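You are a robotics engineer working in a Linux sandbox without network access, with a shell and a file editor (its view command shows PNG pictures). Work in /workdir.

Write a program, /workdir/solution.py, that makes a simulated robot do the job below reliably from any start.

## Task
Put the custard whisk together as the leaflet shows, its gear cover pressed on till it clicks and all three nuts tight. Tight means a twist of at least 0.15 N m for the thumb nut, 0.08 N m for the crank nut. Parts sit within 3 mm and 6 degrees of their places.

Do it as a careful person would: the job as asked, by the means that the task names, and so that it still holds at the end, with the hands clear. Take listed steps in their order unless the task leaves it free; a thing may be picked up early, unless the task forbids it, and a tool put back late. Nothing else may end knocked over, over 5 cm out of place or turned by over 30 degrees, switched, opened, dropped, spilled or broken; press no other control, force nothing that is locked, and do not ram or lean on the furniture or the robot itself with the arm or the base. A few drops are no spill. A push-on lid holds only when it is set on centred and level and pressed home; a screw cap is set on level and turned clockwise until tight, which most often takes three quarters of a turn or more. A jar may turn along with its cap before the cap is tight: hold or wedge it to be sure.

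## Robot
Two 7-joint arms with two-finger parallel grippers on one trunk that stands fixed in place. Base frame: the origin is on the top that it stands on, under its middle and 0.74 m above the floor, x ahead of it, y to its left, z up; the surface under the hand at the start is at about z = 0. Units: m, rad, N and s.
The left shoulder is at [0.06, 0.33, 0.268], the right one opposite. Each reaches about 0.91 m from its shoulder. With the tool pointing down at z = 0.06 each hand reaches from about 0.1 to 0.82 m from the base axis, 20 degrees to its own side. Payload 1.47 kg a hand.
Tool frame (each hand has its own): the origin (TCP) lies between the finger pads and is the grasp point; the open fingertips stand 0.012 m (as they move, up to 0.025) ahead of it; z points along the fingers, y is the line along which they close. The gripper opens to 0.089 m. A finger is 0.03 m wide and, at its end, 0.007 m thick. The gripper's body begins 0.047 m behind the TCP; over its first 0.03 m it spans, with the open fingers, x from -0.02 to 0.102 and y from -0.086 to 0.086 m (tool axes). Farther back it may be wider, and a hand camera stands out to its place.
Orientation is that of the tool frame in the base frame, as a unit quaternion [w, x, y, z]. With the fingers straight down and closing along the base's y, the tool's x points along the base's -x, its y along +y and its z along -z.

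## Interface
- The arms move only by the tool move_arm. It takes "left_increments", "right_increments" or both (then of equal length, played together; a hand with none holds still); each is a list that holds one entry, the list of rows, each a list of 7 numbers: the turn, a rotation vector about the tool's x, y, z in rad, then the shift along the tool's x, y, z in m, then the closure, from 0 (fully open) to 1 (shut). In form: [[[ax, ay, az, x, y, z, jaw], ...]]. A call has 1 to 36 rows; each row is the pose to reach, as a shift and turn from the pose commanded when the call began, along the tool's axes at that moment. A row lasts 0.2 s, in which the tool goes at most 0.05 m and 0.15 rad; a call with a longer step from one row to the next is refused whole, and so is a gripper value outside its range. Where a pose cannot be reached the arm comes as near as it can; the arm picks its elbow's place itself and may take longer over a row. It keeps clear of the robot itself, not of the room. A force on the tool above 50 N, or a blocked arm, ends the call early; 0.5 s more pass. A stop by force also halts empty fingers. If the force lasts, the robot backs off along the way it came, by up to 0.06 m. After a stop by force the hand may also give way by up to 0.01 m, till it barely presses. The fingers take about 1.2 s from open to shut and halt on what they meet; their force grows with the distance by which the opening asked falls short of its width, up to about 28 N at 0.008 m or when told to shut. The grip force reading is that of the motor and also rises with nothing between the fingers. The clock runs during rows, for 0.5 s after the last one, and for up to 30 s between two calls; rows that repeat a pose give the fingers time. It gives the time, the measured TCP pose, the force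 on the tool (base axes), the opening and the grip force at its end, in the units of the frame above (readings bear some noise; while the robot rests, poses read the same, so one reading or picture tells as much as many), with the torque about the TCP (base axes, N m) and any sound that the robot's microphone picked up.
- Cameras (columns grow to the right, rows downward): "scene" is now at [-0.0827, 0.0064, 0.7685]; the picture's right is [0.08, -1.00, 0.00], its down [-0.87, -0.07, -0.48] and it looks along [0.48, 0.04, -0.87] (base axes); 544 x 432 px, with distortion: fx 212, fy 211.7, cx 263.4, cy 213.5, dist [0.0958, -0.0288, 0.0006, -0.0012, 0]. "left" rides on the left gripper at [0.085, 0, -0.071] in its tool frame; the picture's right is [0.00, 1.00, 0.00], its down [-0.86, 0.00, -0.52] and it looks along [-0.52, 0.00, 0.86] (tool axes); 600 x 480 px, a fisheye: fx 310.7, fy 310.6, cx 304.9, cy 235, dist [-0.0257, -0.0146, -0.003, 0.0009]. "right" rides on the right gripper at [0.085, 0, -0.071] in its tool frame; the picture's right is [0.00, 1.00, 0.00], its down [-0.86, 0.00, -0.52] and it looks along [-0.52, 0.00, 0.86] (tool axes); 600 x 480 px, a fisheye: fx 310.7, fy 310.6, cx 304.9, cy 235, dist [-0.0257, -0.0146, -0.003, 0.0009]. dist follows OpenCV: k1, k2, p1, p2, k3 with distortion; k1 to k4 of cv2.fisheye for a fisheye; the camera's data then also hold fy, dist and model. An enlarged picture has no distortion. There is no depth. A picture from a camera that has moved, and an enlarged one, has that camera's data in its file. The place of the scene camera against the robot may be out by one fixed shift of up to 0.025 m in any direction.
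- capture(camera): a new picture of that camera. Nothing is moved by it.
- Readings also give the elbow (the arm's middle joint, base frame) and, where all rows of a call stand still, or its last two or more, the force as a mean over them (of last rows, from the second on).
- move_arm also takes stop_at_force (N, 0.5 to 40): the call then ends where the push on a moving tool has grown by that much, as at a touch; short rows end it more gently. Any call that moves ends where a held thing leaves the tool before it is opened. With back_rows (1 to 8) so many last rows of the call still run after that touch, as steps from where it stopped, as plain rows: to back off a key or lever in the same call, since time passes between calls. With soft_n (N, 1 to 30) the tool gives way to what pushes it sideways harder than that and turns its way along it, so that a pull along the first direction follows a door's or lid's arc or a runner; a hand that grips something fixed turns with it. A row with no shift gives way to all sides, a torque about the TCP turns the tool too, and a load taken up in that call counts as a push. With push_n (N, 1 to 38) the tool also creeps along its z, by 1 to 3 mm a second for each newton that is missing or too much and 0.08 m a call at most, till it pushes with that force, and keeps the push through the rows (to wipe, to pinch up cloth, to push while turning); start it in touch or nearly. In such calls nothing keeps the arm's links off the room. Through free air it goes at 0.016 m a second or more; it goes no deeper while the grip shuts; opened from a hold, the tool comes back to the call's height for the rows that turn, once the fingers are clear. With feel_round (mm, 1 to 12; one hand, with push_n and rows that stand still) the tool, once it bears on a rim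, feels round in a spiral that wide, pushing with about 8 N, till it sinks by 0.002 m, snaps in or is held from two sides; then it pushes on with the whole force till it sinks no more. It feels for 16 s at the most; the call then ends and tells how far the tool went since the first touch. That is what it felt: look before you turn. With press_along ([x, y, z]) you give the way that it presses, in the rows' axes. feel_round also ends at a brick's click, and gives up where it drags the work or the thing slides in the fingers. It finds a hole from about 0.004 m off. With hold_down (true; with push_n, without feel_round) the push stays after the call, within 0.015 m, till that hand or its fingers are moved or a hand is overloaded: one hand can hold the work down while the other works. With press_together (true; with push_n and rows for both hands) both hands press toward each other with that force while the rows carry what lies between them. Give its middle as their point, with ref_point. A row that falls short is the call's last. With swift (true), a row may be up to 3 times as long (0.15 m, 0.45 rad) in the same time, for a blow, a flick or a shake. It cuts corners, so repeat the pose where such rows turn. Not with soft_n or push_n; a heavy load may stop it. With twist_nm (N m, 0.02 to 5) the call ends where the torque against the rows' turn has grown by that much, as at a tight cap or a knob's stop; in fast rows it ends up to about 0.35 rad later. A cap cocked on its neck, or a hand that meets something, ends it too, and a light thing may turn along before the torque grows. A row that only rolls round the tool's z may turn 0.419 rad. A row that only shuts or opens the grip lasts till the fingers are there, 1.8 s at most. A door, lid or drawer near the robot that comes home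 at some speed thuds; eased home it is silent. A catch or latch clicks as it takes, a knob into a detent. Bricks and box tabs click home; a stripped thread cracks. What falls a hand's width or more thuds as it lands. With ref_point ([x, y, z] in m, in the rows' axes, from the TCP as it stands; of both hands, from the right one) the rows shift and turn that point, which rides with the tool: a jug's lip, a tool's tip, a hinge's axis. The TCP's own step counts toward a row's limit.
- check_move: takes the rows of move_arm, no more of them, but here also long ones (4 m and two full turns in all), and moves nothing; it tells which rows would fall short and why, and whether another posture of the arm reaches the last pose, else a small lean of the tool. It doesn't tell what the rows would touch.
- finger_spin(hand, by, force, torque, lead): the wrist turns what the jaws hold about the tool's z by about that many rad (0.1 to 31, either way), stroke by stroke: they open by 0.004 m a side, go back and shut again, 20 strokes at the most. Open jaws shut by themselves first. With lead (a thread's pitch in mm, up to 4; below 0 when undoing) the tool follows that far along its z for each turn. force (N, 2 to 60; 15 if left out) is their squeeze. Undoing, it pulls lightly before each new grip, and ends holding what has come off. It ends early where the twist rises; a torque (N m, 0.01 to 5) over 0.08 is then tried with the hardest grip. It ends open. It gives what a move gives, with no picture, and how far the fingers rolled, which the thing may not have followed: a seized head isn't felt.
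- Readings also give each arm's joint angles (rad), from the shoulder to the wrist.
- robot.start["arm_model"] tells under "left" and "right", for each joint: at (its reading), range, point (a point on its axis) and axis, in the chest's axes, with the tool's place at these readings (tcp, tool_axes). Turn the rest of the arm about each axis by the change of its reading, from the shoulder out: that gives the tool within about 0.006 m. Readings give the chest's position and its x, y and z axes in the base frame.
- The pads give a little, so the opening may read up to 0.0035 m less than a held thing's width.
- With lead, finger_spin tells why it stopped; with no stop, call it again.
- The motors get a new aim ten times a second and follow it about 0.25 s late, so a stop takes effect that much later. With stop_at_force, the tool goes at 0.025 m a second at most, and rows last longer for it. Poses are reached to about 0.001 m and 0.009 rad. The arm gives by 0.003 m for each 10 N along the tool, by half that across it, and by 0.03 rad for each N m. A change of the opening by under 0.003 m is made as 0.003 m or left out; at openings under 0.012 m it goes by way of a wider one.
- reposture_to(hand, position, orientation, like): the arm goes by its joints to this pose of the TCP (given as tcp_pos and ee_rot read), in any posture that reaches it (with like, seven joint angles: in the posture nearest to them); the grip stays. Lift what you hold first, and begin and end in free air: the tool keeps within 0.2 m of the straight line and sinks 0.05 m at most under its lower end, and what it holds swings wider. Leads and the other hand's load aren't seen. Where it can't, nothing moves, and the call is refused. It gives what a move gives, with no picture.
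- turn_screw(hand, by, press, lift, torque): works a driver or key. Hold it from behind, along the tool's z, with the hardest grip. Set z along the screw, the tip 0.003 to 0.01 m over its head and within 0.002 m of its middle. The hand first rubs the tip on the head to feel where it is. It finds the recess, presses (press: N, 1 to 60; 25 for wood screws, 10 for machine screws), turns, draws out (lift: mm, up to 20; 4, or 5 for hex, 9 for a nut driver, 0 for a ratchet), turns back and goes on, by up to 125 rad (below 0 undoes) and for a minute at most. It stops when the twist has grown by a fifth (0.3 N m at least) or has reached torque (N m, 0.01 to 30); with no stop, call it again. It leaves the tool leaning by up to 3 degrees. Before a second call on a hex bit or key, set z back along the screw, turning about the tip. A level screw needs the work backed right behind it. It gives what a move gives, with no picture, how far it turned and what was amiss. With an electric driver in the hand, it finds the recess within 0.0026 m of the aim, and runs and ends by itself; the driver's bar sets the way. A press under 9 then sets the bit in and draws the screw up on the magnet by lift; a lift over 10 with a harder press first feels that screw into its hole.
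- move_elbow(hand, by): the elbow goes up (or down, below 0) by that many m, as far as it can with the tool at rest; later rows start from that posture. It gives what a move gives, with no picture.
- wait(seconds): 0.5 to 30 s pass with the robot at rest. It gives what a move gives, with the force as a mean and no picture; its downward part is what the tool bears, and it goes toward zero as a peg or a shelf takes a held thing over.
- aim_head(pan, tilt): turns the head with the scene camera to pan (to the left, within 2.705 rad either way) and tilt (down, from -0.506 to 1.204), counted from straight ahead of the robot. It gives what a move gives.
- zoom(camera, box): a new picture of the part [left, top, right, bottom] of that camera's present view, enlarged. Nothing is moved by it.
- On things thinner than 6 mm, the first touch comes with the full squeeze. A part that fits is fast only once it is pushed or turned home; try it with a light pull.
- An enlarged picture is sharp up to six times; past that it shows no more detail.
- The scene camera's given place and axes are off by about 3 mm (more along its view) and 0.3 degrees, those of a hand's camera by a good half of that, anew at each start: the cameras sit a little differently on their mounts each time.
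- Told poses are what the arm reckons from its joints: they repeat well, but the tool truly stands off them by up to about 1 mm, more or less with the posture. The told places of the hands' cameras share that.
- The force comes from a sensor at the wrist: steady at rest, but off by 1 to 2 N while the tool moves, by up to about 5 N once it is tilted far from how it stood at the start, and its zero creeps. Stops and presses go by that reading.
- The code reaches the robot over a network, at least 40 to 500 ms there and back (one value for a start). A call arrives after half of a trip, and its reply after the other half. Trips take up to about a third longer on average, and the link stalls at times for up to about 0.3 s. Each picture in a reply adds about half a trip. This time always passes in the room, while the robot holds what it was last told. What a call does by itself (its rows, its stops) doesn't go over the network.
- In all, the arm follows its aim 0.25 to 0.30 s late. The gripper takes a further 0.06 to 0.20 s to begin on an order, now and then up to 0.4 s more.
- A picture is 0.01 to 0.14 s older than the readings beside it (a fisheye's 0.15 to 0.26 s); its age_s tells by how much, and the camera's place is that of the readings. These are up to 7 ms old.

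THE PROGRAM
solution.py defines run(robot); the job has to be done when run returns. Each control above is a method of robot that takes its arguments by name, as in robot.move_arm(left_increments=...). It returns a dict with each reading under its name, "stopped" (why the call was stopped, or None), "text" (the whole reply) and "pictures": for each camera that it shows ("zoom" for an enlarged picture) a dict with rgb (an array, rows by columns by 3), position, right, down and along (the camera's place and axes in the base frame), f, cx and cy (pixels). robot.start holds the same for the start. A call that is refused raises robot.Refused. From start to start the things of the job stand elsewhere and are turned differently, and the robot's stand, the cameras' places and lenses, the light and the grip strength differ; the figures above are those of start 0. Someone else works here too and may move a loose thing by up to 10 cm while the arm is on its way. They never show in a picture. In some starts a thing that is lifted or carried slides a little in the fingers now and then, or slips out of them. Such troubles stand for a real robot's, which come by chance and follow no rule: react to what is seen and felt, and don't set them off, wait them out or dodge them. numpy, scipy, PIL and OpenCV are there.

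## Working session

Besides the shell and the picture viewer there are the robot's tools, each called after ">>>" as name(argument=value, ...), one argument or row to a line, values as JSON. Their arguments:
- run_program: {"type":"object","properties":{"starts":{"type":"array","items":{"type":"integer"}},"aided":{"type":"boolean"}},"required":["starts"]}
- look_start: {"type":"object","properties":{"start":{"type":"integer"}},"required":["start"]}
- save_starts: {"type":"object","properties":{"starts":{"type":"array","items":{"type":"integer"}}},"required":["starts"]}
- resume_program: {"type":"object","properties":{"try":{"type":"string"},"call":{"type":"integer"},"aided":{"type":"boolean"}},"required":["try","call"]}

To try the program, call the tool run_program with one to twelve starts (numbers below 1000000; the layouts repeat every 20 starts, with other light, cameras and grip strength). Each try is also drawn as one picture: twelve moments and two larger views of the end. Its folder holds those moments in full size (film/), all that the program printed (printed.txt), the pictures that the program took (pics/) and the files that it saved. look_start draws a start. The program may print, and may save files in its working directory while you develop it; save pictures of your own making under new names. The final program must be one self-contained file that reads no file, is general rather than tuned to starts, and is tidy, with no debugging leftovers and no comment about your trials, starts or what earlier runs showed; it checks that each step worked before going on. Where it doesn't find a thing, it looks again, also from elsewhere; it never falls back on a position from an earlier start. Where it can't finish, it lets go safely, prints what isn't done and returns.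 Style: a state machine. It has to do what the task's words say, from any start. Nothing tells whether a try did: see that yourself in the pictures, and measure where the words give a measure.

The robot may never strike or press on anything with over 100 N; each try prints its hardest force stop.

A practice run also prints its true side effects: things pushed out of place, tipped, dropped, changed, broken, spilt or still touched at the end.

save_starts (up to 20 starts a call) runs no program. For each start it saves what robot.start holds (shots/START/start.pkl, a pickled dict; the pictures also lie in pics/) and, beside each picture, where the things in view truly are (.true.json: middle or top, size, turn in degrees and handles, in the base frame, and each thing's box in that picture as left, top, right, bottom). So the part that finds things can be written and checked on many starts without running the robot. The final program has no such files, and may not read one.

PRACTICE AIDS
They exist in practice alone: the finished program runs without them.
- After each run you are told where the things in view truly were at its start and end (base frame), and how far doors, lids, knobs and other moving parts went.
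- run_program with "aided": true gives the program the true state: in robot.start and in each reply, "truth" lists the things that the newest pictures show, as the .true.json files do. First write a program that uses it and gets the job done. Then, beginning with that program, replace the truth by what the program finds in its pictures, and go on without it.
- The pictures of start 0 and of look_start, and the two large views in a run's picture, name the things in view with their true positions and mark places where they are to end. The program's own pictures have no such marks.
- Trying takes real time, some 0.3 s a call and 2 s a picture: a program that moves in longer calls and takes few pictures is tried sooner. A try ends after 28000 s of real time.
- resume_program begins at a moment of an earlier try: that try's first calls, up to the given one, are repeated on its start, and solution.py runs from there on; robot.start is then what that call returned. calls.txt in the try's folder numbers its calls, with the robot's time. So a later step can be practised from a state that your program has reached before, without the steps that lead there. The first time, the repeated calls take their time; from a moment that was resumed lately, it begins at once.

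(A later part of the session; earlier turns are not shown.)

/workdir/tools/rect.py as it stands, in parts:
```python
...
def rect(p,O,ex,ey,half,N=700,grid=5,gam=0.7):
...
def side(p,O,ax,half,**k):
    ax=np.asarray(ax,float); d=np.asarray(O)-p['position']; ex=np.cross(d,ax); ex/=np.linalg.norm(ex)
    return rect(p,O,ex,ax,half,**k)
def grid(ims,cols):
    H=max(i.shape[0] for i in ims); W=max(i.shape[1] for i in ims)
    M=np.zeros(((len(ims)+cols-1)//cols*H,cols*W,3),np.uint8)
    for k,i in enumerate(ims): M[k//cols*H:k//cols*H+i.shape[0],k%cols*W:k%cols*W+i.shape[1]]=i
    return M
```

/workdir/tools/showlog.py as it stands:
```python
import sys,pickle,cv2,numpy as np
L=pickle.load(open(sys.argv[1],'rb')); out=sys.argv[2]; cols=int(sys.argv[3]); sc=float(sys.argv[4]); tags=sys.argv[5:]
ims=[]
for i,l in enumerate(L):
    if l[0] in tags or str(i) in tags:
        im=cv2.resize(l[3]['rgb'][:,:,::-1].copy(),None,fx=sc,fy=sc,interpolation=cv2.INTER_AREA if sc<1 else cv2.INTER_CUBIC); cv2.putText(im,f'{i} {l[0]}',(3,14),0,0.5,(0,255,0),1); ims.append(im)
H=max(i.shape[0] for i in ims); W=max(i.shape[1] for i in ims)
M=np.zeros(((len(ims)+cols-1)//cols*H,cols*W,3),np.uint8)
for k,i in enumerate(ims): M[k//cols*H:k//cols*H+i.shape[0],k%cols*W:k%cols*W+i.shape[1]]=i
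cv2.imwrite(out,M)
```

View /workdir/v/a.png

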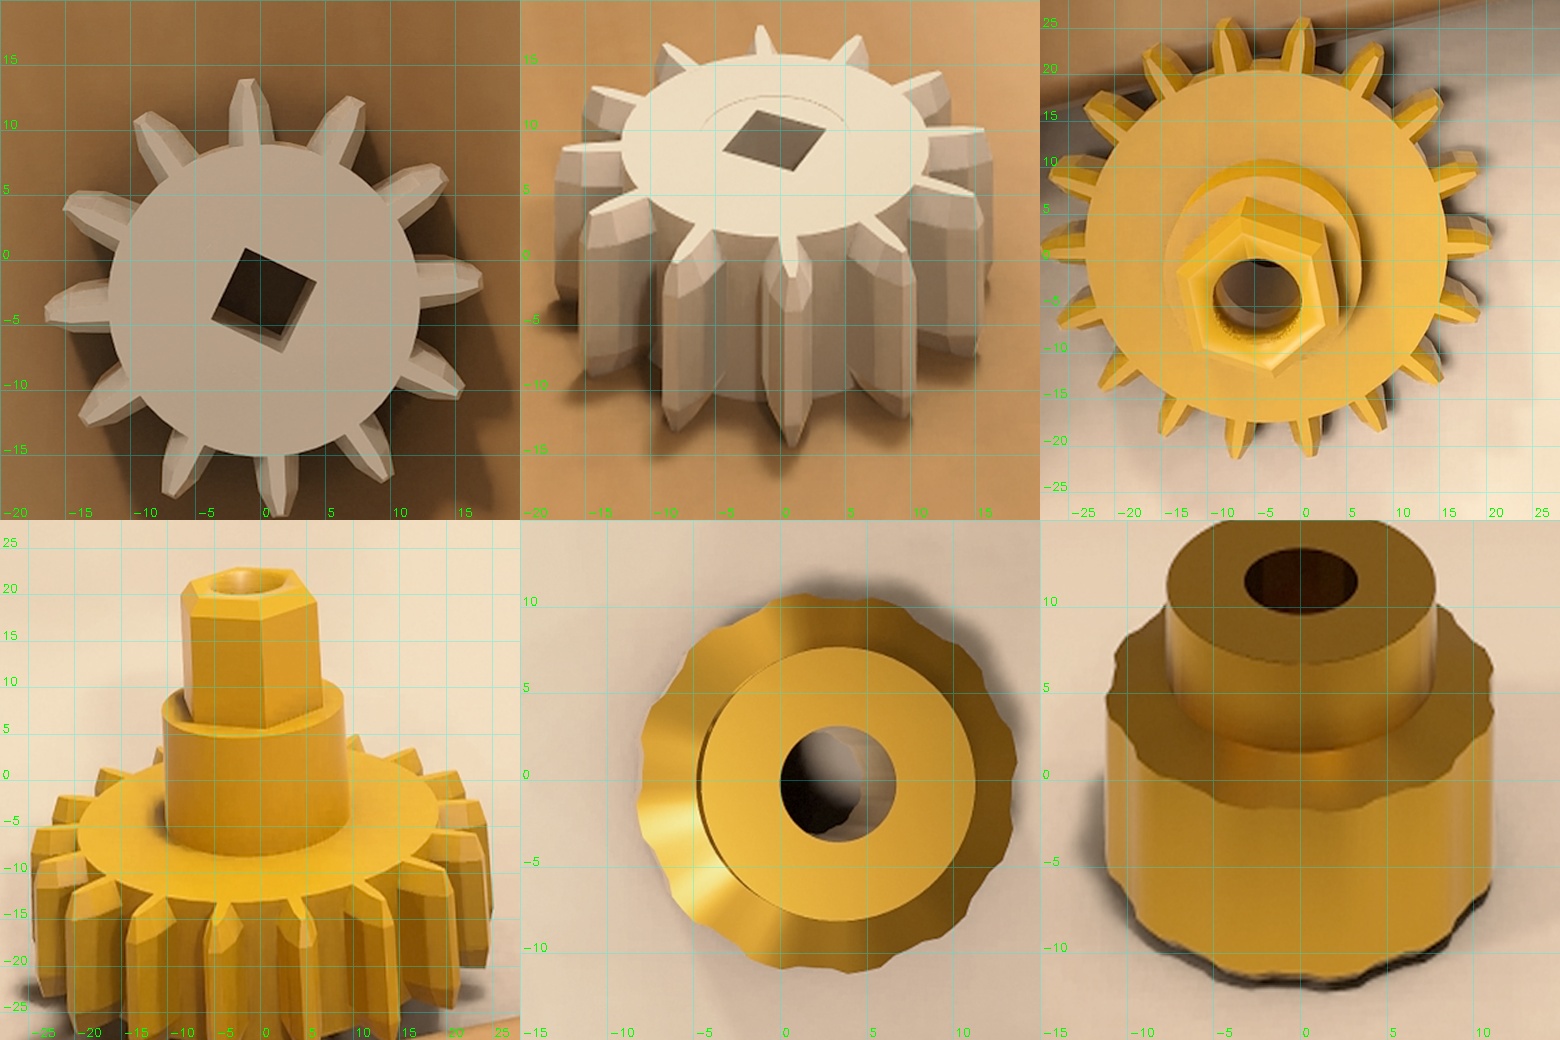

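View /workdir/v/b.png

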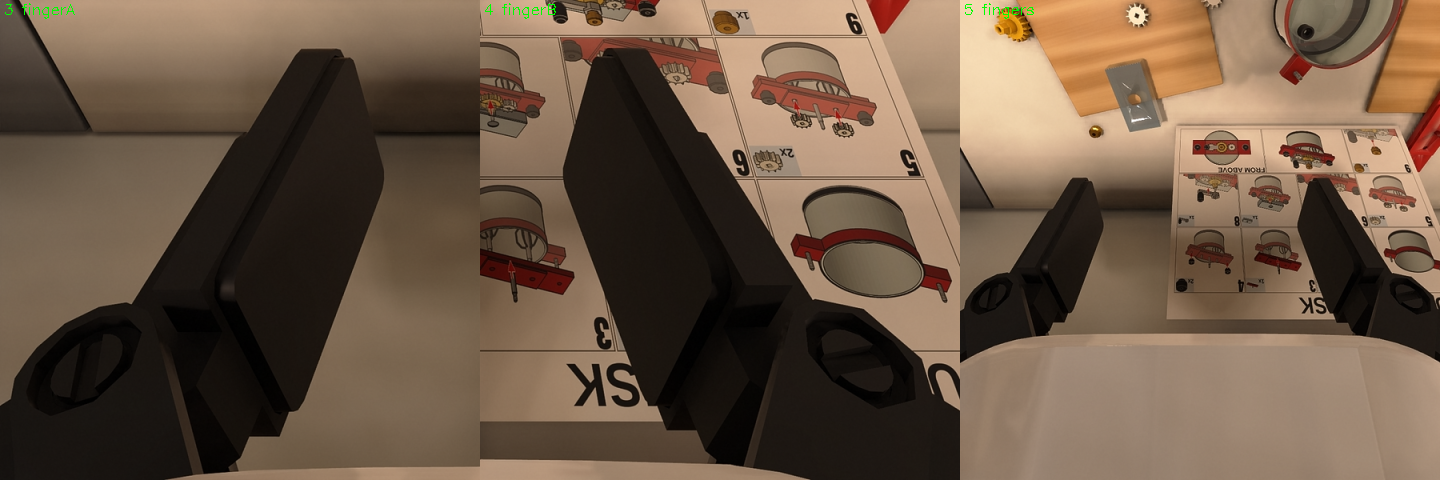

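```bash
cd /workdir; cat > dev/p0_head.py <<'EOF'
"""Assembles the custard whisk with two arms.

Each part is found by its colour, measured by fitting its edges in the hand cameras' pictures, stood
upright if need be, measured again in the fingers and set in its place by sight and touch.
"""
import itertools
from dataclasses import dataclass, field

import cv2
import numpy as np
from scipy.spatial import ConvexHull
from scipy.spatial.transform import Rotation

MM = 1e-3
DEG = np.pi / 180
EX, EY, EZ = np.eye(3)


class Trouble(Exception):
    """A step did not work; the state machine decides what to do about it."""


# ---------------------------------------------------------------------------------------------
# Rigid motions (4 x 4 matrices)
# ---------------------------------------------------------------------------------------------

def unit(v):
    return v / (np.linalg.norm(v, axis=-1, keepdims=True) + 1e-12)


def norm(v):
    return float(np.linalg.norm(v))


def wrap(angle, period=2 * np.pi):
    return (angle + period / 2) % period - period / 2


def turn(rotvec):
    pose = np.eye(4)
    pose[:3, :3] = cv2.Rodrigues(np.array(rotvec, float))[0]
    return pose


def shift(vector):
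    pose = np.eye(4)
    pose[:3, 3] = vector
    return pose


def spin(angle):
    return turn(EZ * angle)


def placed(pose, position):
    pose = pose.copy()
    pose[:3, 3] = position
    return pose


def inverse(pose):
    result = np.eye(4)
    result[:3, :3] = pose[:3, :3].T
    result[:3, 3] = -pose[:3, :3].T @ pose[:3, 3]
    return result


def apply(pose, points):
    return np.asarray(points) @ pose[:3, :3].T + pose[:3, 3]


def rotvec_of(pose):
    return Rotation.from_matrix(pose[:3, :3]).as_rotvec()


def angle_between(a, b):
    return float(np.arctan2(norm(np.cross(a, b)), np.dot(a, b)))


def swing(a, b):
    """The rotation vector of the least turn that takes direction a to direction b."""
    axis = np.cross(a, b)
    if norm(axis) < 1e-9:
        axis = np.cross(a, EX if abs(a[0]) < 0.9 else EY)
    return unit(axis) * angle_between(a, b)


def tilt_of(pose):
    return angle_between(pose[:3, 2], EZ)


def yaw_of(pose):
    level = turn(swing(pose[:3, 2], EZ)) @ pose
    return float(np.arctan2(level[1, 0], level[0, 0]))


def heading(angle):
    return np.array([np.cos(angle), np.sin(angle), 0.0])


def gap_between(a, b):
    """Distance and angle between two poses."""
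    return norm(a[:3, 3] - b[:3, 3]), norm(rotvec_of(inverse(a) @ b))


FINGERS_DOWN = np.diag([-1.0, 1.0, -1.0, 1.0])


def tool_pose(position, yaw=0.0, pitch=0.0):
    """The tool pointing down; with pitch, its fingers lean away from the camera's side."""
    return shift(position) @ spin(yaw) @ FINGERS_DOWN @ turn(-EY * pitch)


EOF
cat > dev/p3_arm.py <<'EOF'
# ---------------------------------------------------------------------------------------------
# Arms
# ---------------------------------------------------------------------------------------------

class Kinematics:
    """The arm's joints, to foresee which poses it reaches and which way its wrist has to turn."""

    def __init__(self, start, side):
        model = start["arm_model"][side]
        chest = shift(start["chest position"])
        self.at = np.array(model["at"])
        self.limits = np.array(model["range"])
        self.points = apply(chest, model["point"])
        self.axes = unit(np.array(model["axis"]))
        tool = np.eye(4)
        tool[:3, :3] = Rotation.from_matrix(np.array(model["tool_axes"]).T).as_matrix()
        self.tool = chest @ placed(tool, model["tcp"])
        self.shoulder = self.points[1]

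    def chain(self, joints):
        """The tool's pose, and each joint's point and axis."""
        rot, offset = np.eye(3), np.zeros(3)
        points, axes = np.empty((7, 3)), np.empty((7, 3))
        for i in range(7):
            points[i], axes[i] = rot @ self.points[i] + offset, rot @ self.axes[i]
            rot = rot @ cv2.Rodrigues(self.axes[i] * (joints[i] - self.at[i]))[0]
            offset = points[i] - rot @ self.points[i]
        pose = np.eye(4)
        pose[:3, :3] = rot
        return placed(pose, offset) @ self.tool, points, axes

    def follow(self, pose, joints, rounds=8):
        """Joints for a pose near the given joints' own, with the elbow drawn upright."""
        joints = np.array(joints, float)
        for _ in range(rounds):
            tool, points, axes = self.chain(joints)
            error = np.r_[pose[:3, 3] - tool[:3, 3], 0.3 * rotvec_of(pose @ tool.T)]
            jacobian = np.vstack([np.cross(axes, tool[:3, 3] - points).T, 0.3 * axes.T])
            solve = jacobian.T @ np.linalg.inv(jacobian @ jacobian.T + 1e-4 * np.eye(6))
            wish = np.zeros(7)
            wish[2] = -0.5 * joints[2]
            step = solve @ error + wish - solve @ (jacobian @ wish)
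            joints += step * min(1.0, 0.6 / (np.abs(step).max() + 1e-9))
            if norm(error) < 5e-4 and np.abs(step).max() < 0.02:
                break
        return joints, norm(error) < 3e-3

    def posture(self, pose):
        """The arm's natural joints for a pose, or None."""
        wrist = pose[:3, 3] - 0.25 * pose[:3, 2] - self.shoulder
        joints = np.array([-self.axes[0][2] * -np.arctan2(wrist[1], wrist[0]), -0.3, 0, 2.4, 0, 1.0, 0])
        tool, _, axes = self.chain(joints)
        aligned = turn(swing(tool[:3, 2], pose[:3, 2])) @ tool
        joints[6] = rotvec_of(pose @ aligned.T) @ pose[:3, 2] * np.sign(axes[6] @ tool[:3, 2])
        joints, reached = self.follow(pose, joints, 30)
        joints[6] = wrap(joints[6])
        return joints if reached else None

    def margin(self, joints):
        """How far the nearest joint is from its limit."""
        if joints is None:
            return -1.0
        return float(np.minimum(joints - self.limits[:, 0], self.limits[:, 1] - joints).min())


def glide(start, goal, step=0.04, roll=0.0):
    """Poses on a straight line; the lean and the roll round the vertical change evenly."""
    leans = [swing(-EZ, pose[:3, 2]) for pose in (start, goal)]
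    yaws = [yaw_of(turn(-lean) @ pose @ FINGERS_DOWN) for lean, pose in zip(leans, (start, goal))]
    rolled = roll + wrap(yaws[1] - yaws[0] - roll)
    swept = np.hypot(rolled, norm(leans[1] - leans[0]))
    count = int(np.ceil(max(norm(goal[:3, 3] - start[:3, 3]) / step, swept / min(0.13, step * 6), 1)))
    return [shift(start[:3, 3] + (goal[:3, 3] - start[:3, 3]) * s)
            @ turn(leans[0] + (leans[1] - leans[0]) * s) @ spin(yaws[0] + rolled * s) @ FINGERS_DOWN
            for s in np.arange(1, count + 1) / count]


EOF
cat > /tmp/k.py <<'EOF'
exec(open('/workdir/dev/p0_head.py').read()+open('/workdir/dev/p3_arm.py').read())
import pickle,time
st=pickle.load(open('/workdir/shots/0/start.pkl','rb'))
np.set_printoptions(precision=2,suppress=True,linewidth=150)
for h,sg in (('right',-1),('left',1)):
    K=Kinematics(st,h)
    print(h,K.chain(st[h+'_joint angles'])[0][:3,3],st[h+'_tcp_pos'])
    t=time.time()
    for p in ([0.36,0.21*sg,0.09],[0.2,0.48*sg,0.03],[0.18,0.4*sg,0.12],[0.13,0.2*sg,0.03],[0.4,-0.1*sg,0.13],[0.59,0.34*sg,0.03]):
        for yaw,pitch in ((0,0),(90,0),(180,0),(0,45),(90,45),(180,45),(270,45)):
            q=K.posture(tool_pose(p,sg*yaw*DEG,pitch*DEG)); 
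            if h=='right' or p[0]==0.36: print(p,yaw,pitch,q,round(K.margin(q),2))
    print((time.time()-t)/42)
EOF
python3 /tmp/k.py
```

```text
right [ 0.3  -0.11  0.37] [0.2998, -0.1146, 0.3693]
[0.36, -0.21, 0.09] 0 0 [ 0.38 -0.24  0.    2.74  0.    0.64 -2.76] 0.29
[0.36, -0.21, 0.09] 90 0 [ 0.38 -0.24 -0.    2.74 -0.    0.64 -1.19] 0.41
[0.36, -0.21, 0.09] 180 0 [ 0.38 -0.24  0.    2.74  0.    0.64  0.38] 0.41
[0.36, -0.21, 0.09] 0 45 [-0.71 -0.88  1.29  3.18 -0.66 -0.56 -1.69] -0.02
[0.36, -0.21, 0.09] 90 45 [ 0.7   0.17  0.05  2.35 -0.58  1.27 -0.45] 0.81
[0.36, -0.21, 0.09] 180 45 [ 0.27  0.36 -0.02  2.07  0.18  1.49  0.16] 1.09
[0.36, -0.21, 0.09] 270 45 [-0.   -0.13 -0.05  2.75  1.07  0.93  0.67] 0.41
[0.2, -0.48, 0.03] 0 0 [-0.83 -0.48  0.01  3.17  0.01  0.45  2.31] -0.02
[0.2, -0.48, 0.03] 90 0 [-0.82 -0.48 -0.01  3.17 -0.01  0.45 -2.39] -0.02
[0.2, -0.48, 0.03] 180 0 [-0.82 -0.48 -0.01  3.17 -0.01  0.45 -0.82] -0.02
[0.2, -0.48, 0.03] 0 45 [-1.39 -0.34 -0.06  3.2   1.4   0.77  0.4 ] -0.04
[0.2, -0.48, 0.03] 90 45 [-0.26 -0.39  0.05  3.23 -1.48  0.75 -0.42] -0.08
[0.2, -0.48, 0.03] 180 45 [-0.5   0.16  0.02  2.61 -0.37  1.13 -0.18] 0.55
[0.2, -0.48, 0.03] 270 45 [-1.11  0.17 -0.02  2.59  0.34  1.14  0.17] 0.57
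[0.18, -0.4, 0.12] 0 0 [-0.53 -1.49  0.01  3.22  0.01  1.41  2.61] -0.06
[0.18, -0.4, 0.12] 90 0 [-0.52 -1.49 -0.01  3.22 -0.01  1.41 -2.09] -0.06
[0.18, -0.4, 0.12] 180 0 [-0.52 -1.49 -0.01  3.22 -0.01  1.41 -0.52] -0.06
[0.18, -0.4, 0.12] 0 45 [-2.72 -2.3  -0.04  3.43  0.65  2.65  0.93] -0.28
[0.18, -0.4, 0.12] 90 45 [ 0.7  -1.1   0.04  3.22 -0.53  1.59 -0.71] -0.06
[0.18, -0.4, 0.12] 180 45 [-0.24 -0.27  0.    2.73 -0.17  1.46 -0.15] 0.43
[0.18, -0.4, 0.12] 270 45 [-1.08 -0.39 -0.02  2.84  0.32  1.43  0.3 ] 0.32
[0.13, -0.2, 0.03] 0 0 [ 1.08 -1.06  0.    3.39  0.    0.81 -2.07] -0.23
[0.13, -0.2, 0.03] 90 0 [ 1.08 -1.06  0.    3.39  0.    0.81 -0.49] -0.23
[0.13, -0.2, 0.03] 180 0 [ 1.08 -1.05  0.    3.39  0.    0.81  1.08] -0.23
[0.13, -0.2, 0.03] 0 45 [ 2.01 -0.37  0.04  3.21 -0.87  0.94 -0.34] -0.05
[0.13, -0.2, 0.03] 90 45 [ 1.32  0.07  0.01  2.74 -0.19  1.11 -0.09] 0.42
[0.13, -0.2, 0.03] 180 45 [ 0.57 -0.01 -0.02  2.85  0.44  1.05  0.18] 0.31
[0.13, -0.2, 0.03] 270 45 None -1.0
[0.4, 0.1, 0.13] 0 0 [ 0.91  0.36 -0.01  1.86  0.    0.92 -2.24] 0.81
[0.4, 0.1, 0.13] 90 0 [ 0.91  0.36 -0.    1.86  0.    0.92 -0.67] 1.3
[0.4, 0.1, 0.13] 180 0 [ 0.9   0.36 -0.    1.86  0.    0.92  0.9 ] 1.3
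[0.4, 0.1, 0.13] 0 45 [ 1.08  0.26  0.    2.16 -1.24  0.72 -1.07] 1.0
[0.4, 0.1, 0.13] 90 45 [ 1.08  1.08 -0.01  0.74 -0.37  2.01 -0.54] 0.79
[0.4, 0.1, 0.13] 180 45 [0.68 0.9  0.   1.06 0.47 1.81 0.64] 1.12
[0.4, 0.1, 0.13] 270 45 [ 0.82  0.21 -0.02  2.24  1.45  0.52  1.11] 0.92
[0.59, -0.34, 0.03] 0 0 [-0.01  0.49 -0.01  2.    0.01  0.65  3.12] -0.06
[0.59, -0.34, 0.03] 90 0 [-0.01  0.49 -0.01  2.    0.01  0.65 -1.59] 1.16
[0.59, -0.34, 0.03] 180 0 [-0.01  0.49 -0.01  2.    0.01  0.65 -0.02] 1.16
[0.59, -0.34, 0.03] 0 45 [-0.09  0.57  0.07  2.51  0.   -0.72  3.09] -0.03
[0.59, -0.34, 0.03] 90 45 [ 0.27  0.67 -0.02  1.81 -0.86  1.1  -0.74] 1.35
[0.59, -0.34, 0.03] 180 45 [-0.01  1.41 -0.    0.4  -0.01  2.12 -0.02] 0.45
[0.59, -0.34, 0.03] 270 45 [-0.3   0.68  0.01  1.78  0.84  1.13  0.73] 1.38
0.007478651546296619
left [0.4  0.23 0.27] [0.4019, 0.2284, 0.2653]
[0.36, 0.21, 0.09] 0 0 [ 0.38 -0.24  0.    2.74  0.    0.64 -2.76] 0.29
[0.36, 0.21, 0.09] 90 0 [ 0.38 -0.24 -0.    2.74 -0.    0.64 -1.19] 0.41
[0.36, 0.21, 0.09] 180 0 [ 0.38 -0.24  0.    2.74  0.    0.64  0.38] 0.41
[0.36, 0.21, 0.09] 0 45 [-0.71 -0.88  1.29  3.18 -0.66 -0.56 -1.69] -0.02
[0.36, 0.21, 0.09] 90 45 [ 0.7   0.17  0.05  2.35 -0.58  1.27 -0.45] 0.8
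[0.36, 0.21, 0.09] 180 45 [ 0.27  0.36 -0.02  2.07  0.18  1.49  0.16] 1.09
[0.36, 0.21, 0.09] 270 45 [-0.   -0.13 -0.05  2.75  1.07  0.93  0.67] 0.41
0.006764497075762067
```

```bash
cd /workdir; cat > dev/exp_arm.py <<'EOF'
import time,pickle
np.set_printoptions(precision=2,suppress=True,linewidth=170)
class XArm:
    def __init__(s,robot,side,log):
        s.robot=robot; s.side=side; s.K=Kinematics(robot.start,side); s.read(robot.start); s.jaw=0.0 if s.opening>0.085 else 1.0; s.log=log; s.aim=s.pose
    def read(s,r):
        w,x,y,z=r[s.side+'_ee_rot']; s.pose=np.eye(4); s.pose[:3,:3]=Rotation.from_quat([x,y,z,w]).as_matrix(); s.pose[:3,3]=r[s.side+'_tcp_pos']
        s.q=np.array(r[s.side+'_joint angles']); s.opening=r[s.side+'_opening']; s.F=np.array(r[s.side+'_ft_force']); s.M=np.array(r[s.side+'_moment']); s.r=r
    def rows(s,poses,base):
        out=[]
        for P in poses:
            D=inverse(base)@P; out.append([*map(float,rotvec_of(D)),*map(float,D[:3,3]),float(s.jaw)])
        return {s.side+'_increments':[out]}
    def extra(s,r):
        return [l for l in r['text'].split('\n') if not l.startswith(('left_','right_','chest','time_s','head')) and 'allow a turn' not in l]
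    def run(s,poses,**kw):
        for i in range(0,len(poses),20 if not kw else 36):
            part=poses[i:i+(20 if not kw else 36)]; t=time.time()
            r=s.robot.move_arm(**s.rows(part,s.aim),**kw); s.read(r); s.aim=part[-1]
            print(s.side,len(part),'dt%.1f'%(time.time()-t),'p',s.pose[:3,3]*1000,'err',(s.pose[:3,3]-s.aim[:3,3])*1000,rotvec_of(s.pose@s.aim.T)/DEG,'F',s.F,'M',s.M,'op',s.opening,'q',s.q,s.extra(r))
            if r['stopped'] or 'push_n' in kw: s.aim=s.pose; return r
            if gap_between(s.pose,s.aim)[0]>0.012: raise Trouble('short')
        return r
    def go(s,T,step=0.04,hold=0,**kw):
        best=None
        for roll in (0,2*np.pi*0.6,-2*np.pi*0.6):
            path=glide(s.aim,T,step,roll); q=s.q; m=9
            for P in path: q,ok=s.K.follow(P,q); m=min(m,s.K.margin(q) if ok else -1)
            if best is None or m>best[0]: best=(m,path)
            if m>0.03: break
        if best[0]<-0.01: print('unreachable',best[0]); raise Trouble('unreach')
        return s.run(best[1]+[T]*hold,**kw)
    def grip(s,jaw):
        s.jaw=jaw; return s.run([s.aim])
    def zoom(s,P,rad,tag):
        p0=s.robot.start['pictures'][s.side]; T=s.pose; a=np.radians(31.1)
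        d=apply(inverse(T),P)-[0.085,0,-0.071]; x,y,z=d[1],d@[-np.cos(a),0,-np.sin(a)],d@[-np.sin(a),0,np.cos(a)]
        r=np.hypot(x,y)+1e-9; th=np.arctan2(r,z); k=p0['dist']; td=th*(1+k[0]*th**2+k[1]*th**4)
        u=np.array([p0['cx']+p0['f']*td*x/r,p0['cy']+p0['f']*td*y/r]); k=rad/norm(d)*p0['f']
        return s.zbox([int(max(0,u[0]-k)),int(max(0,u[1]-k)),int(min(600,u[0]+k)),int(min(480,u[1]+k))],tag)
    def zbox(s,box,tag):
        z=s.robot.zoom(camera=s.side,box=box)['pictures']['zoom']; s.log.append((tag,s.side,s.pose,dict(z),s.opening)); pickle.dump(s.log,open('log.pkl','wb')); return z
    def travel(s,T,zs=0.2):
        if norm(T[:2,3]-s.aim[:2,3])>0.12 or gap_between(T,s.aim)[1]>0.7:
            if s.aim[2,3]<zs: s.go(placed(s.aim,[*s.aim[:2,3],zs]))
            s.go(placed(T,[*T[:2,3],max(zs,T[2,3])]))
        return s.go(T,hold=1)
    def view(s,P,rad,tag,yaw,pitch,dist,ang):
        T=tool_pose([0,0,0],yaw*DEG,pitch*DEG); a=ang*DEG
        T[:3,3]=np.array(P)-T[:3,:3]@(np.array([0.085,0,-0.071])+dist*np.array([-np.sin(a),0,np.cos(a)]))
        if s.K.margin(s.K.posture(T))<0.08: print('skip',tag,yaw,pitch); return
        s.travel(T); return s.zoom(P,rad,tag)
EOF
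cat dev/p0_head.py dev/p3_arm.py dev/exp_arm.py > solution.py; cat >> solution.py <<'EOF'
def run(robot):
    log=[]; L=XArm(robot,'left',log); R=XArm(robot,'right',log)
    R.go(tool_pose([0.33,-0.42,0.25],-60*DEG))
    for T in (tool_pose([0.2,0.45,0.03],90*DEG),tool_pose([0.33,0.3,0.1],90*DEG),tool_pose([0.33,-0.36,0.25],0)):
        t=time.time(); r=robot.check_move(**L.rows([placed(T,[0.35,0.3,0.2]),T],L.aim)); print(time.time()-t,{k:v for k,v in r.items()})
    def series(P,rad,tag,d,yaws,side=32):
        for y in yaws:
            L.view(P,rad,tag,y,0,d,5); L.view(P,rad,tag,y,0,d+0.02,36); L.view(P,rad,tag,y,side,d+0.04,25)
    series([0.39,0.425,0.019],0.018,'tnut',0.2,[90],side=42)
    series([0.323,0.432,0.025],0.055,'blie',0.22,[170])
    series([0.268,0.34,0.061],0.055,'bstand',0.19,[180],side=45)
    L.zoom([0.268,0.34,0.1],0.018,'btip')
    series([0.472,0.322,0.02],0.105,'bridge',0.24,[90,270])
    L.zoom([0.472,0.322,0.045],0.035,'post')
    series([0.262,0.065,0.06],0.105,'jar',0.24,[60,150],side=38)
    J=np.array([0.262,0.065,0]); L.zoom(J+0.085*heading(-32*DEG)+EZ*0.085,0.028,'stud')
    L.view(J+0.0375*heading(-32*DEG)+EZ*0.025,0.02,'socket',150,0,0.2,15)
    L.go(tool_pose([0.36,0.15,0.2],100*DEG),hold=2)
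    for d in ([0.2,0,0],[0.2,0,0],[0.2,0,0],[-0.2,0,0],[-0.2,0,0],[-0.5,0,0],[0,0.3,0],[0,0.3,0],[0,-0.3,0],[0,0,0],[0,0,-1],[0,0,-5],[0,0,0]):
        L.go(shift(np.array(d)*MM)@L.aim,hold=1)
    for j in (0.3,0.6,0.9,1.0,0.7):
        L.grip(j); L.zbox([190,200,420,430],'closed')
EOF
```

```text
(no output)
```

>>> run_program(
  starts=[0],
)

```text
start 0: the program ran to its end; ended at 133 s after 104 calls; force stops 0; side effects: none; picture: runs/005_start0/film.png
truly, at the start (base frame, m): whisk jar middle [0.262, 0.065, 0.053], turned -32.0 degrees; whisk bridge middle [0.472, 0.322, 0.039], turned -4.0 degrees; beater middle [0.323, 0.432, 0.025], turned -105.0 degrees; small gear middle [0.245, -0.097, 0.012], turned 98.0 degrees; beater middle [0.268, 0.34, 0.061], turned 90.0 degrees; small gear middle [0.271, -0.207, 0.016], turned 109.0 degrees; large gear middle [0.286, -0.401, 0.023], turned -80.0 degrees; crank middle [0.138, -0.163, 0.027], turned -131.0 degrees; thumb nut middle [0.199, 0.488, 0.009], turned -151.0 degrees; thumb nut middle [0.39, 0.425, 0.019], turned 30.0 degrees; gear cover middle [0.4, -0.224, 0.023], turned 12.0 degrees; crank nut middle [0.48, -0.315, 0.008], turned 86.0 degrees; beater board middle [0.318, 0.325, 0.014], turned -90.0 degrees; whisk leaflet middle [0.563, 0.05, 0.133], turned -90.0 degrees; gear board middle [0.298, -0.234, 0.005], turned -76.0 degrees
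truly, at the end (base frame, m): whisk jar middle [0.262, 0.065, 0.053], turned -32.0 degrees; whisk bridge middle [0.472, 0.322, 0.039], turned -4.0 degrees; beater middle [0.323, 0.432, 0.025], turned -105.0 degrees; small gear middle [0.245, -0.097, 0.012], turned 98.0 degrees; beater middle [0.268, 0.34, 0.061], turned 90.0 degrees; small gear middle [0.271, -0.207, 0.016], turned 109.0 degrees; large gear middle [0.286, -0.401, 0.023], turned -80.0 degrees; crank middle [0.138, -0.163, 0.027], turned -131.0 degrees; thumb nut middle [0.199, 0.488, 0.009], turned -151.0 degrees; thumb nut middle [0.39, 0.425, 0.019], turned 30.0 degrees; gear cover middle [0.4, -0.224, 0.023], turned 12.0 degrees; crank nut middle [0.48, -0.315, 0.008], turned 86.0 degrees; whisk leaflet middle [0.563, 0.05, 0.133], turned -90.0 degrees; beater board middle [0.318, 0.325, 0.014], turned -90.0 degrees; gear board middle [0.298, -0.234, 0.005], turned -76.0 degrees
 0.02 0.14] F [ 0.1 -0.2  0. ] M [ 0.02  0.01 -0.01] op 0.0888 q [ 0.58 -0.37 -0.03  2.49 -0.02  1.02 -0.84] []
left 2 dt1.1 p [360.2 150.4 199.8] err [ 0.   0.4 -0.2] [0.16 0.02 0.14] F [ 0.1  0.1 -0.1] M [-0.02  0.01 -0.01] op 0.0888 q [ 0.58 -0.37 -0.03  2.49 -0.02  1.02 -0.84] []
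left 2 dt1.1 p [360.2 150.4 199.8] err [ 0.5  0.4 -0.2] [0.16 0.02 0.14] F [ 0.2  0.1 -0.1] M [-0.02  0.02 -0.01] op 0.0888 q [ 0.58 -0.37 -0.03  2.49 -0.02  1.02 -0.84] []
left 2 dt1.1 p [360.2 150.4 199.8] err [ 0.5  0.1 -0.2] [0.16 0.02 0.13] F [0.1 0.  0. ] M [-0.01  0.02 -0.01] op 0.0888 q [ 0.58 -0.37 -0.03  2.49 -0.02  1.02 -0.84] []
left 2 dt1.1 p [360.2 150.4 199.8] err [ 0.5 -0.2 -0.2] [0.16 0.02 0.13] F [ 0.1 -0.2 -0.2] M [ 0.02  0.02 -0.01] op 0.0888 q [ 0.58 -0.37 -0.03  2.49 -0.02  1.02 -0.84] []
left 2 dt1.1 p [360.2 150.4 199.8] err [ 0.5  0.1 -0.2] [0.16 0.02 0.13] F [ 0.1 -0.3 -0.1] M [ 0.04  0.02 -0.01] op 0.0888 q [ 0.58 -0.37 -0.03  2.49 -0.02  1.02 -0.84] []
left 2 dt1.7 p [360.2 150.4 199.8] err [ 0.5  0.1 -0.2] [0.16 0.02 0.13] F [0.1 0.  0. ] M [ 0.    0.02 -0.01] op 0.0888 q [ 0.58 -0.37 -0.03  2.49 -0.02  1.02 -0.84] []
left 2 dt1.2 p [360.2 150.4 198.8] err [ 0.5  0.1 -0.2] [0.16 0.02 0.13] F [0.2 0.1 0.1] M [-0.01  0.04  0.  ] op 0.0888 q [ 0.58 -0.37 -0.03  2.5  -0.02  1.02 -0.84] []
left 2 dt1.1 p [359.4 150.3 193.5] err [-0.3  0.  -0.5] [0.16 0.02 0.14] F [ 0.3 -0.2  0.1] M [0.02 0.04 0.  ] op 0.0888 q [ 0.58 -0.37 -0.03  2.51 -0.02  1.   -0.84] []
left 2 dt1.1 p [359.4 150.4 193.6] err [-0.3  0.1 -0.4] [0.16 0.02 0.14] F [0.1 0.1 0. ] M [-0.01  0.02  0.  ] op 0.0888 q [ 0.58 -0.37 -0.03  2.51 -0.02  1.   -0.84] []
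left 1 dt1.2 p [359.4 150.4 193.6] err [-0.3  0.1 -0.4] [0.16 0.02 0.14] F [-0.1  0.1  0.1] M [-0.01 -0.01  0.  ] op 0.0621 q [ 0.58 -0.37 -0.03  2.51 -0.02  1.   -0.84] []
left 1 dt1.5 p [359.4 150.4 193.5] err [-0.3  0.1 -0.5] [0.16 0.02 0.14] F [0.1 0.  0.1] M [0.   0.01 0.  ] op 0.0361 q [ 0.58 -0.37 -0.03  2.51 -0.02  1.   -0.84] []
left 1 dt1.4 p [359.4 150.3 193.5] err [-0.3  0.  -0.5] [0.16 0.02 0.14] F [ 0.2 -0.1  0.2] M [0.02 0.03 0.  ] op 0.008 q [ 0.58 -0.37 -0.03  2.51 -0.02  1.   -0.84] []
left 1 dt1.3 p [359.4 150.3 193.4] err [-0.3  0.  -0.6] [0.16 0.02 0.14] F [ 0.1 -0.1  0.1] M [0.01 0.02 0.  ] op 0.0 q [ 0.58 -0.37 -0.03  2.51 -0.02  1.   -0.84] []
left 1 dt1.4 p [359.4 150.3 193.4] err [-0.3  0.  -0.6] [0.16 0.02 0.14] F [0.1 0.3 0.1] M [-0.05  0.01  0.01] op 0.0269 q [ 0.58 -0.37 -0.03  2.51 -0.02  1.   -0.84] []
```

```bash
cd /workdir; R=$(ls -d runs/* | tail -1); echo $R; head -5 $R/printed.txt; grep -c skip $R/printed.txt; tail -20 $R/printed.txt | cut -c1-110; python3 tools/showlog.py $R/log.pkl v/b.png 6 0.45 tnut blie bstand bridge jar btip post stud socket closed
```

```text
runs/005_start0
right 9 dt2.5 p [ 329.6 -420.5  249.5] err [-0.4 -0.5 -0.5] [ 0.42 -0.14 -0.07] F [0.1 0.3 0. ] M [-0.02  0.02  0.01] op 0.0888 q [ 0.24 -0.76 -0.45  2.55 -0.31  1.31 -2.11] []
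1.4873566627502441 {'stopped': None, 'text': 'every row is in reach', 'every row is in reach': '', 'pictures': {}}
0.4326953887939453 {'stopped': None, 'text': 'every row is in reach', 'every row is in reach': '', 'pictures': {}}
1.5237793922424316 {'stopped': None, 'text': 'left hand would fall short: row 2 (row 2: the arm is stretched; short by 0.061 m and 0.0 rad; no clear posture reaches the last pose from here; it does with the tool turned by [-0.524, 0.0, 0.0] rad about the base axes)', 'left hand would fall short': 'row 2 (row 2: the arm is stretched; short by 0.061 m and 0.0 rad; no clear posture reaches the last pose from here; it does with the tool turned by [-0.524, 0.0, 0.0] rad about the base axes)', 'pictures': {}}
left 13 dt3.2 p [390.7 493.2 199.8] err [ 0.7   0.63 -0.2 ] [-0.06  0.22 -0.13] F [ 0.1 -0.1  0. ] M [0.01 0.01 0.  ] op 0.0888 q [ 0.1  -0.35 -0.52  2.43 -0.2   1.03 -1.86] []
0
left 3 dt1.4 p [265.   62.  146.6] err [-0.02  0.25 -0.59] [ 0.06  0.22 -0.15] F [ 0.   0.1 -0.1] M [-0.02  0.
left 9 dt2.4 p [360.4 150.5 199.9] err [ 0.4  0.5 -0.1] [0.16 0.02 0.14] F [0.3 0.  0. ] M [-0.01  0.05 -0.01]
left 2 dt1.1 p [360.2 150.4 199.8] err [ 0.   0.4 -0.2] [0.16 0.02 0.14] F [ 0.1 -0.1 -0.1] M [ 0.01  0.02 -0.
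left 2 dt1.1 p [360.2 150.4 199.8] err [-0.2  0.4 -0.2] [0.16 0.02 0.14] F [ 0.2 -0.2 -0.1] M [ 0.03  0.03 -0.
left 2 dt1.1 p [360.2 150.4 199.8] err [-0.4  0.4 -0.2] [0.16 0.02 0.14] F [ 0.3 -0.4 -0.1] M [ 0.05  0.05 -0.
left 2 dt1.7 p [360.2 150.4 199.8] err [-0.2  0.4 -0.2] [0.16 0.02 0.14] F [ 0.1 -0.2  0. ] M [ 0.02  0.01 -0.
left 2 dt1.1 p [360.2 150.4 199.8] err [ 0.   0.4 -0.2] [0.16 0.02 0.14] F [ 0.1  0.1 -0.1] M [-0.02  0.01 -0.
left 2 dt1.1 p [360.2 150.4 199.8] err [ 0.5  0.4 -0.2] [0.16 0.02 0.14] F [ 0.2  0.1 -0.1] M [-0.02  0.02 -0.
left 2 dt1.1 p [360.2 150.4 199.8] err [ 0.5  0.1 -0.2] [0.16 0.02 0.13] F [0.1 0.  0. ] M [-0.01  0.02 -0.01]
left 2 dt1.1 p [360.2 150.4 199.8] err [ 0.5 -0.2 -0.2] [0.16 0.02 0.13] F [ 0.1 -0.2 -0.2] M [ 0.02  0.02 -0.
left 2 dt1.1 p [360.2 150.4 199.8] err [ 0.5  0.1 -0.2] [0.16 0.02 0.13] F [ 0.1 -0.3 -0.1] M [ 0.04  0.02 -0.
left 2 dt1.7 p [360.2 150.4 199.8] err [ 0.5  0.1 -0.2] [0.16 0.02 0.13] F [0.1 0.  0. ] M [ 0.    0.02 -0.01]
left 2 dt1.2 p [360.2 150.4 198.8] err [ 0.5  0.1 -0.2] [0.16 0.02 0.13] F [0.2 0.1 0.1] M [-0.01  0.04  0.  ]
left 2 dt1.1 p [359.4 150.3 193.5] err [-0.3  0.  -0.5] [0.16 0.02 0.14] F [ 0.3 -0.2  0.1] M [0.02 0.04 0.  ]
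left 2 dt1.1 p [359.4 150.4 193.6] err [-0.3  0.1 -0.4] [0.16 0.02 0.14] F [0.1 0.1 0. ] M [-0.01  0.02  0.  ]
left 1 dt1.2 p [359.4 150.4 193.6] err [-0.3  0.1 -0.4] [0.16 0.02 0.14] F [-0.1  0.1  0.1] M [-0.01 -0.01  0.
left 1 dt1.5 p [359.4 150.4 193.5] err [-0.3  0.1 -0.5] [0.16 0.02 0.14] F [0.1 0.  0.1] M [0.   0.01 0.  ] op
left 1 dt1.4 p [359.4 150.3 193.5] err [-0.3  0.  -0.5] [0.16 0.02 0.14] F [ 0.2 -0.1  0.2] M [0.02 0.03 0.  ]
left 1 dt1.3 p [359.4 150.3 193.4] err [-0.3  0.  -0.6] [0.16 0.02 0.14] F [ 0.1 -0.1  0.1] M [0.01 0.02 0.  ]
left 1 dt1.4 p [359.4 150.3 193.4] err [-0.3  0.  -0.6] [0.16 0.02 0.14] F [0.1 0.3 0.1] M [-0.05  0.01  0.01]
```

View /workdir/v/b.png

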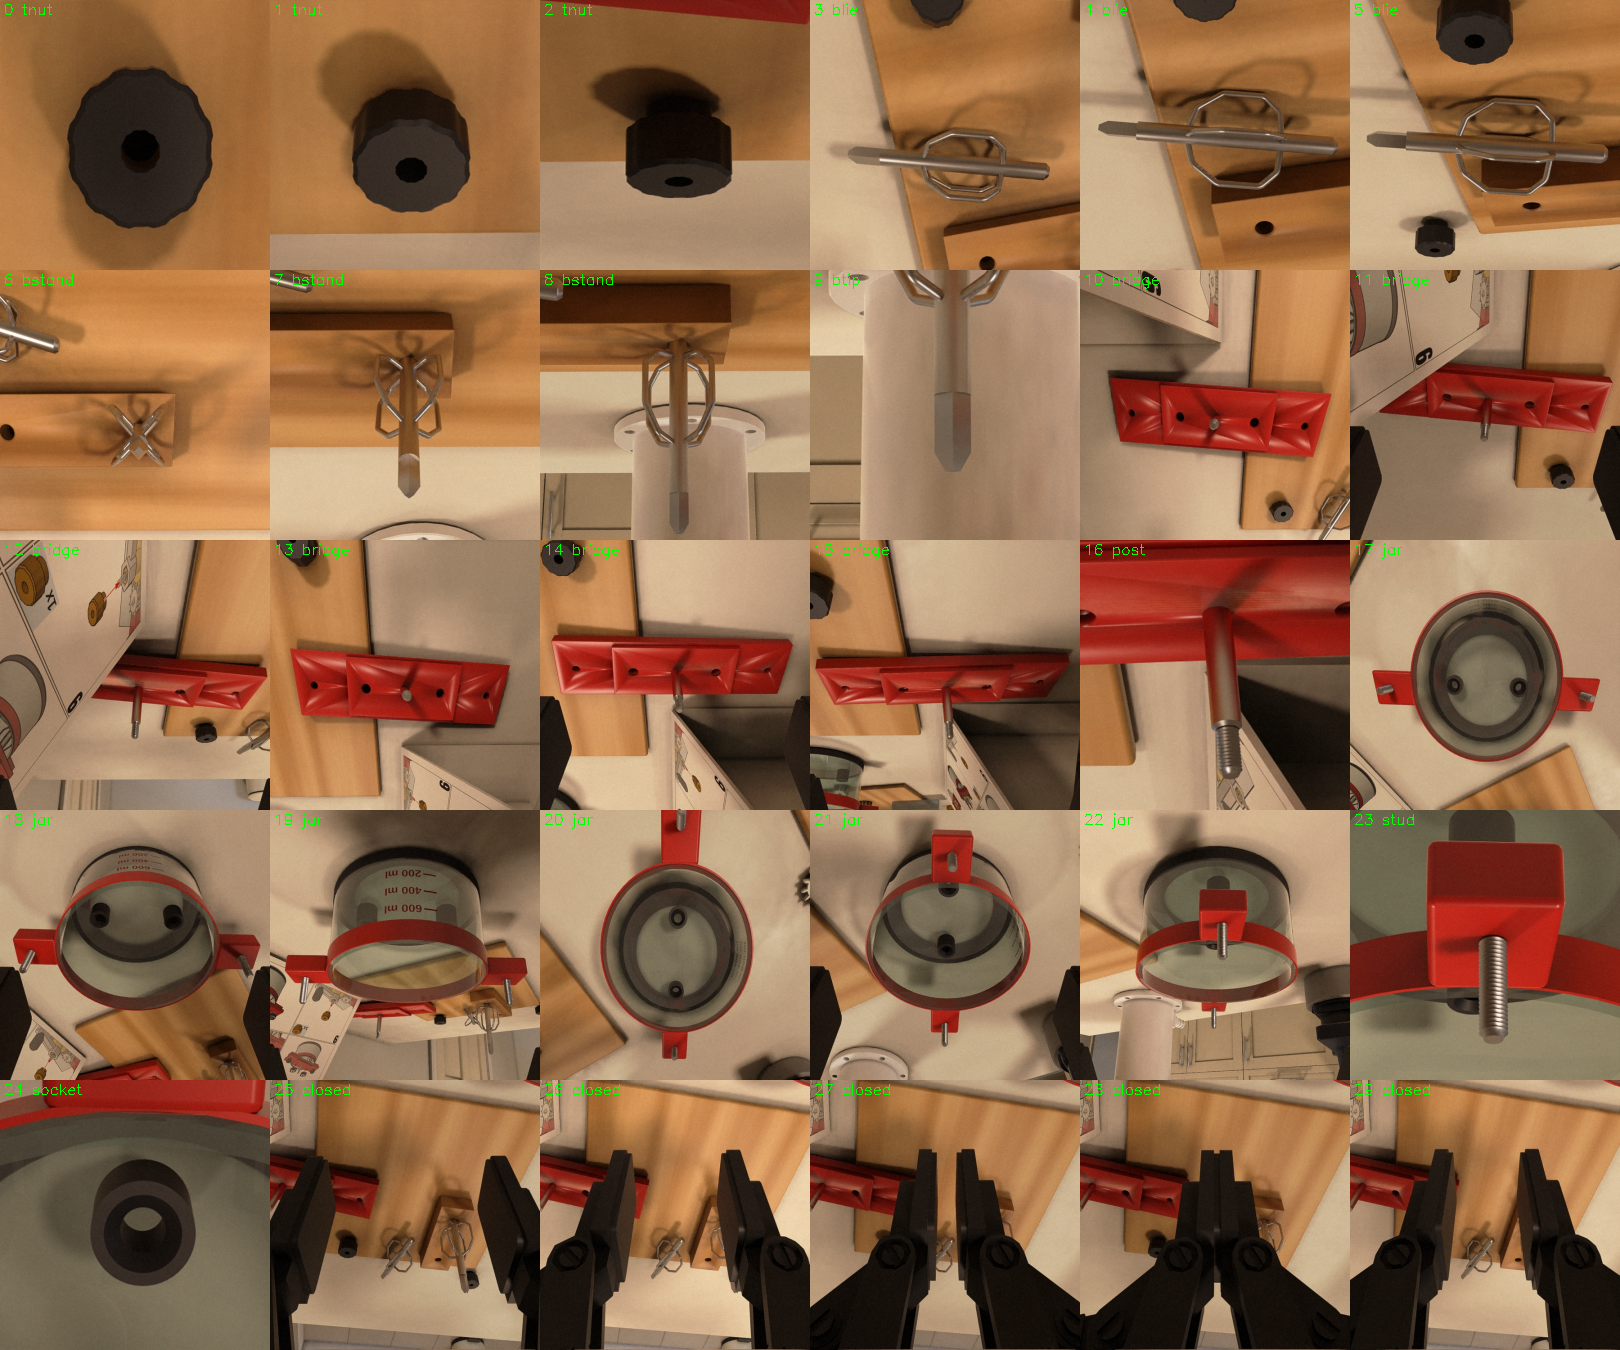

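```bash
cd /workdir; cat > /tmp/a.py <<'EOF'
import sys; sys.path.insert(0,'/workdir/tools')
from rect import *
L=pickle.load(open('/workdir/runs/005_start0/log.pkl','rb')); P=[l[3] for l in L]
L4=pickle.load(open('/workdir/runs/004_start0/log.pkl','rb')); P4=[l[3] for l in L4]
X,Y,Z=np.eye(3)
h=lambda a:np.array([np.cos(np.radians(a)),np.sin(np.radians(a)),0])
J=np.array([0.262,0.065,0])
a=h(-15-180+0); 
ims=[side(P[2],[0.39,0.425,0.019],Z,16,N=520,gam=0.5),side(P[16],[0.472,0.322,0.045],Z,30,N=520),side(P[23],J+0.085*h(-32)+0.085*Z,Z,26,N=520),
 rect(P4[27],[0.138,-0.163,0.018],h(-131),h(-41),45,520),rect(P4[29],[0.138,-0.163,0.027],h(-131),Z,45,520),rect(P[24],J+0.0375*h(-32)+0.025*Z,h(-32),h(58),16,520,gam=0.5)]
top=grid(ims,3)
b=grid([rect(P[4],[0.323,0.432,0.025],-a,np.cross(Z,-a)*0.7+Z*0.71,(56,20),780),rect(P[13],[0.472,0.322,0.018],h(-4),h(86),(112,40),780,grid=10),
 rect(P[19],J+0.05*Z,h(-32),Z,(112,62),780,grid=10),rect(P[17],J+0.08*Z,h(-32),h(58),(112,62),780,grid=10)],2)
cv2.imwrite('/workdir/v/a.png',top); cv2.imwrite('/workdir/v/b.png',b)
EOF
python3 /tmp/a.py
```

```text
(no output)
```

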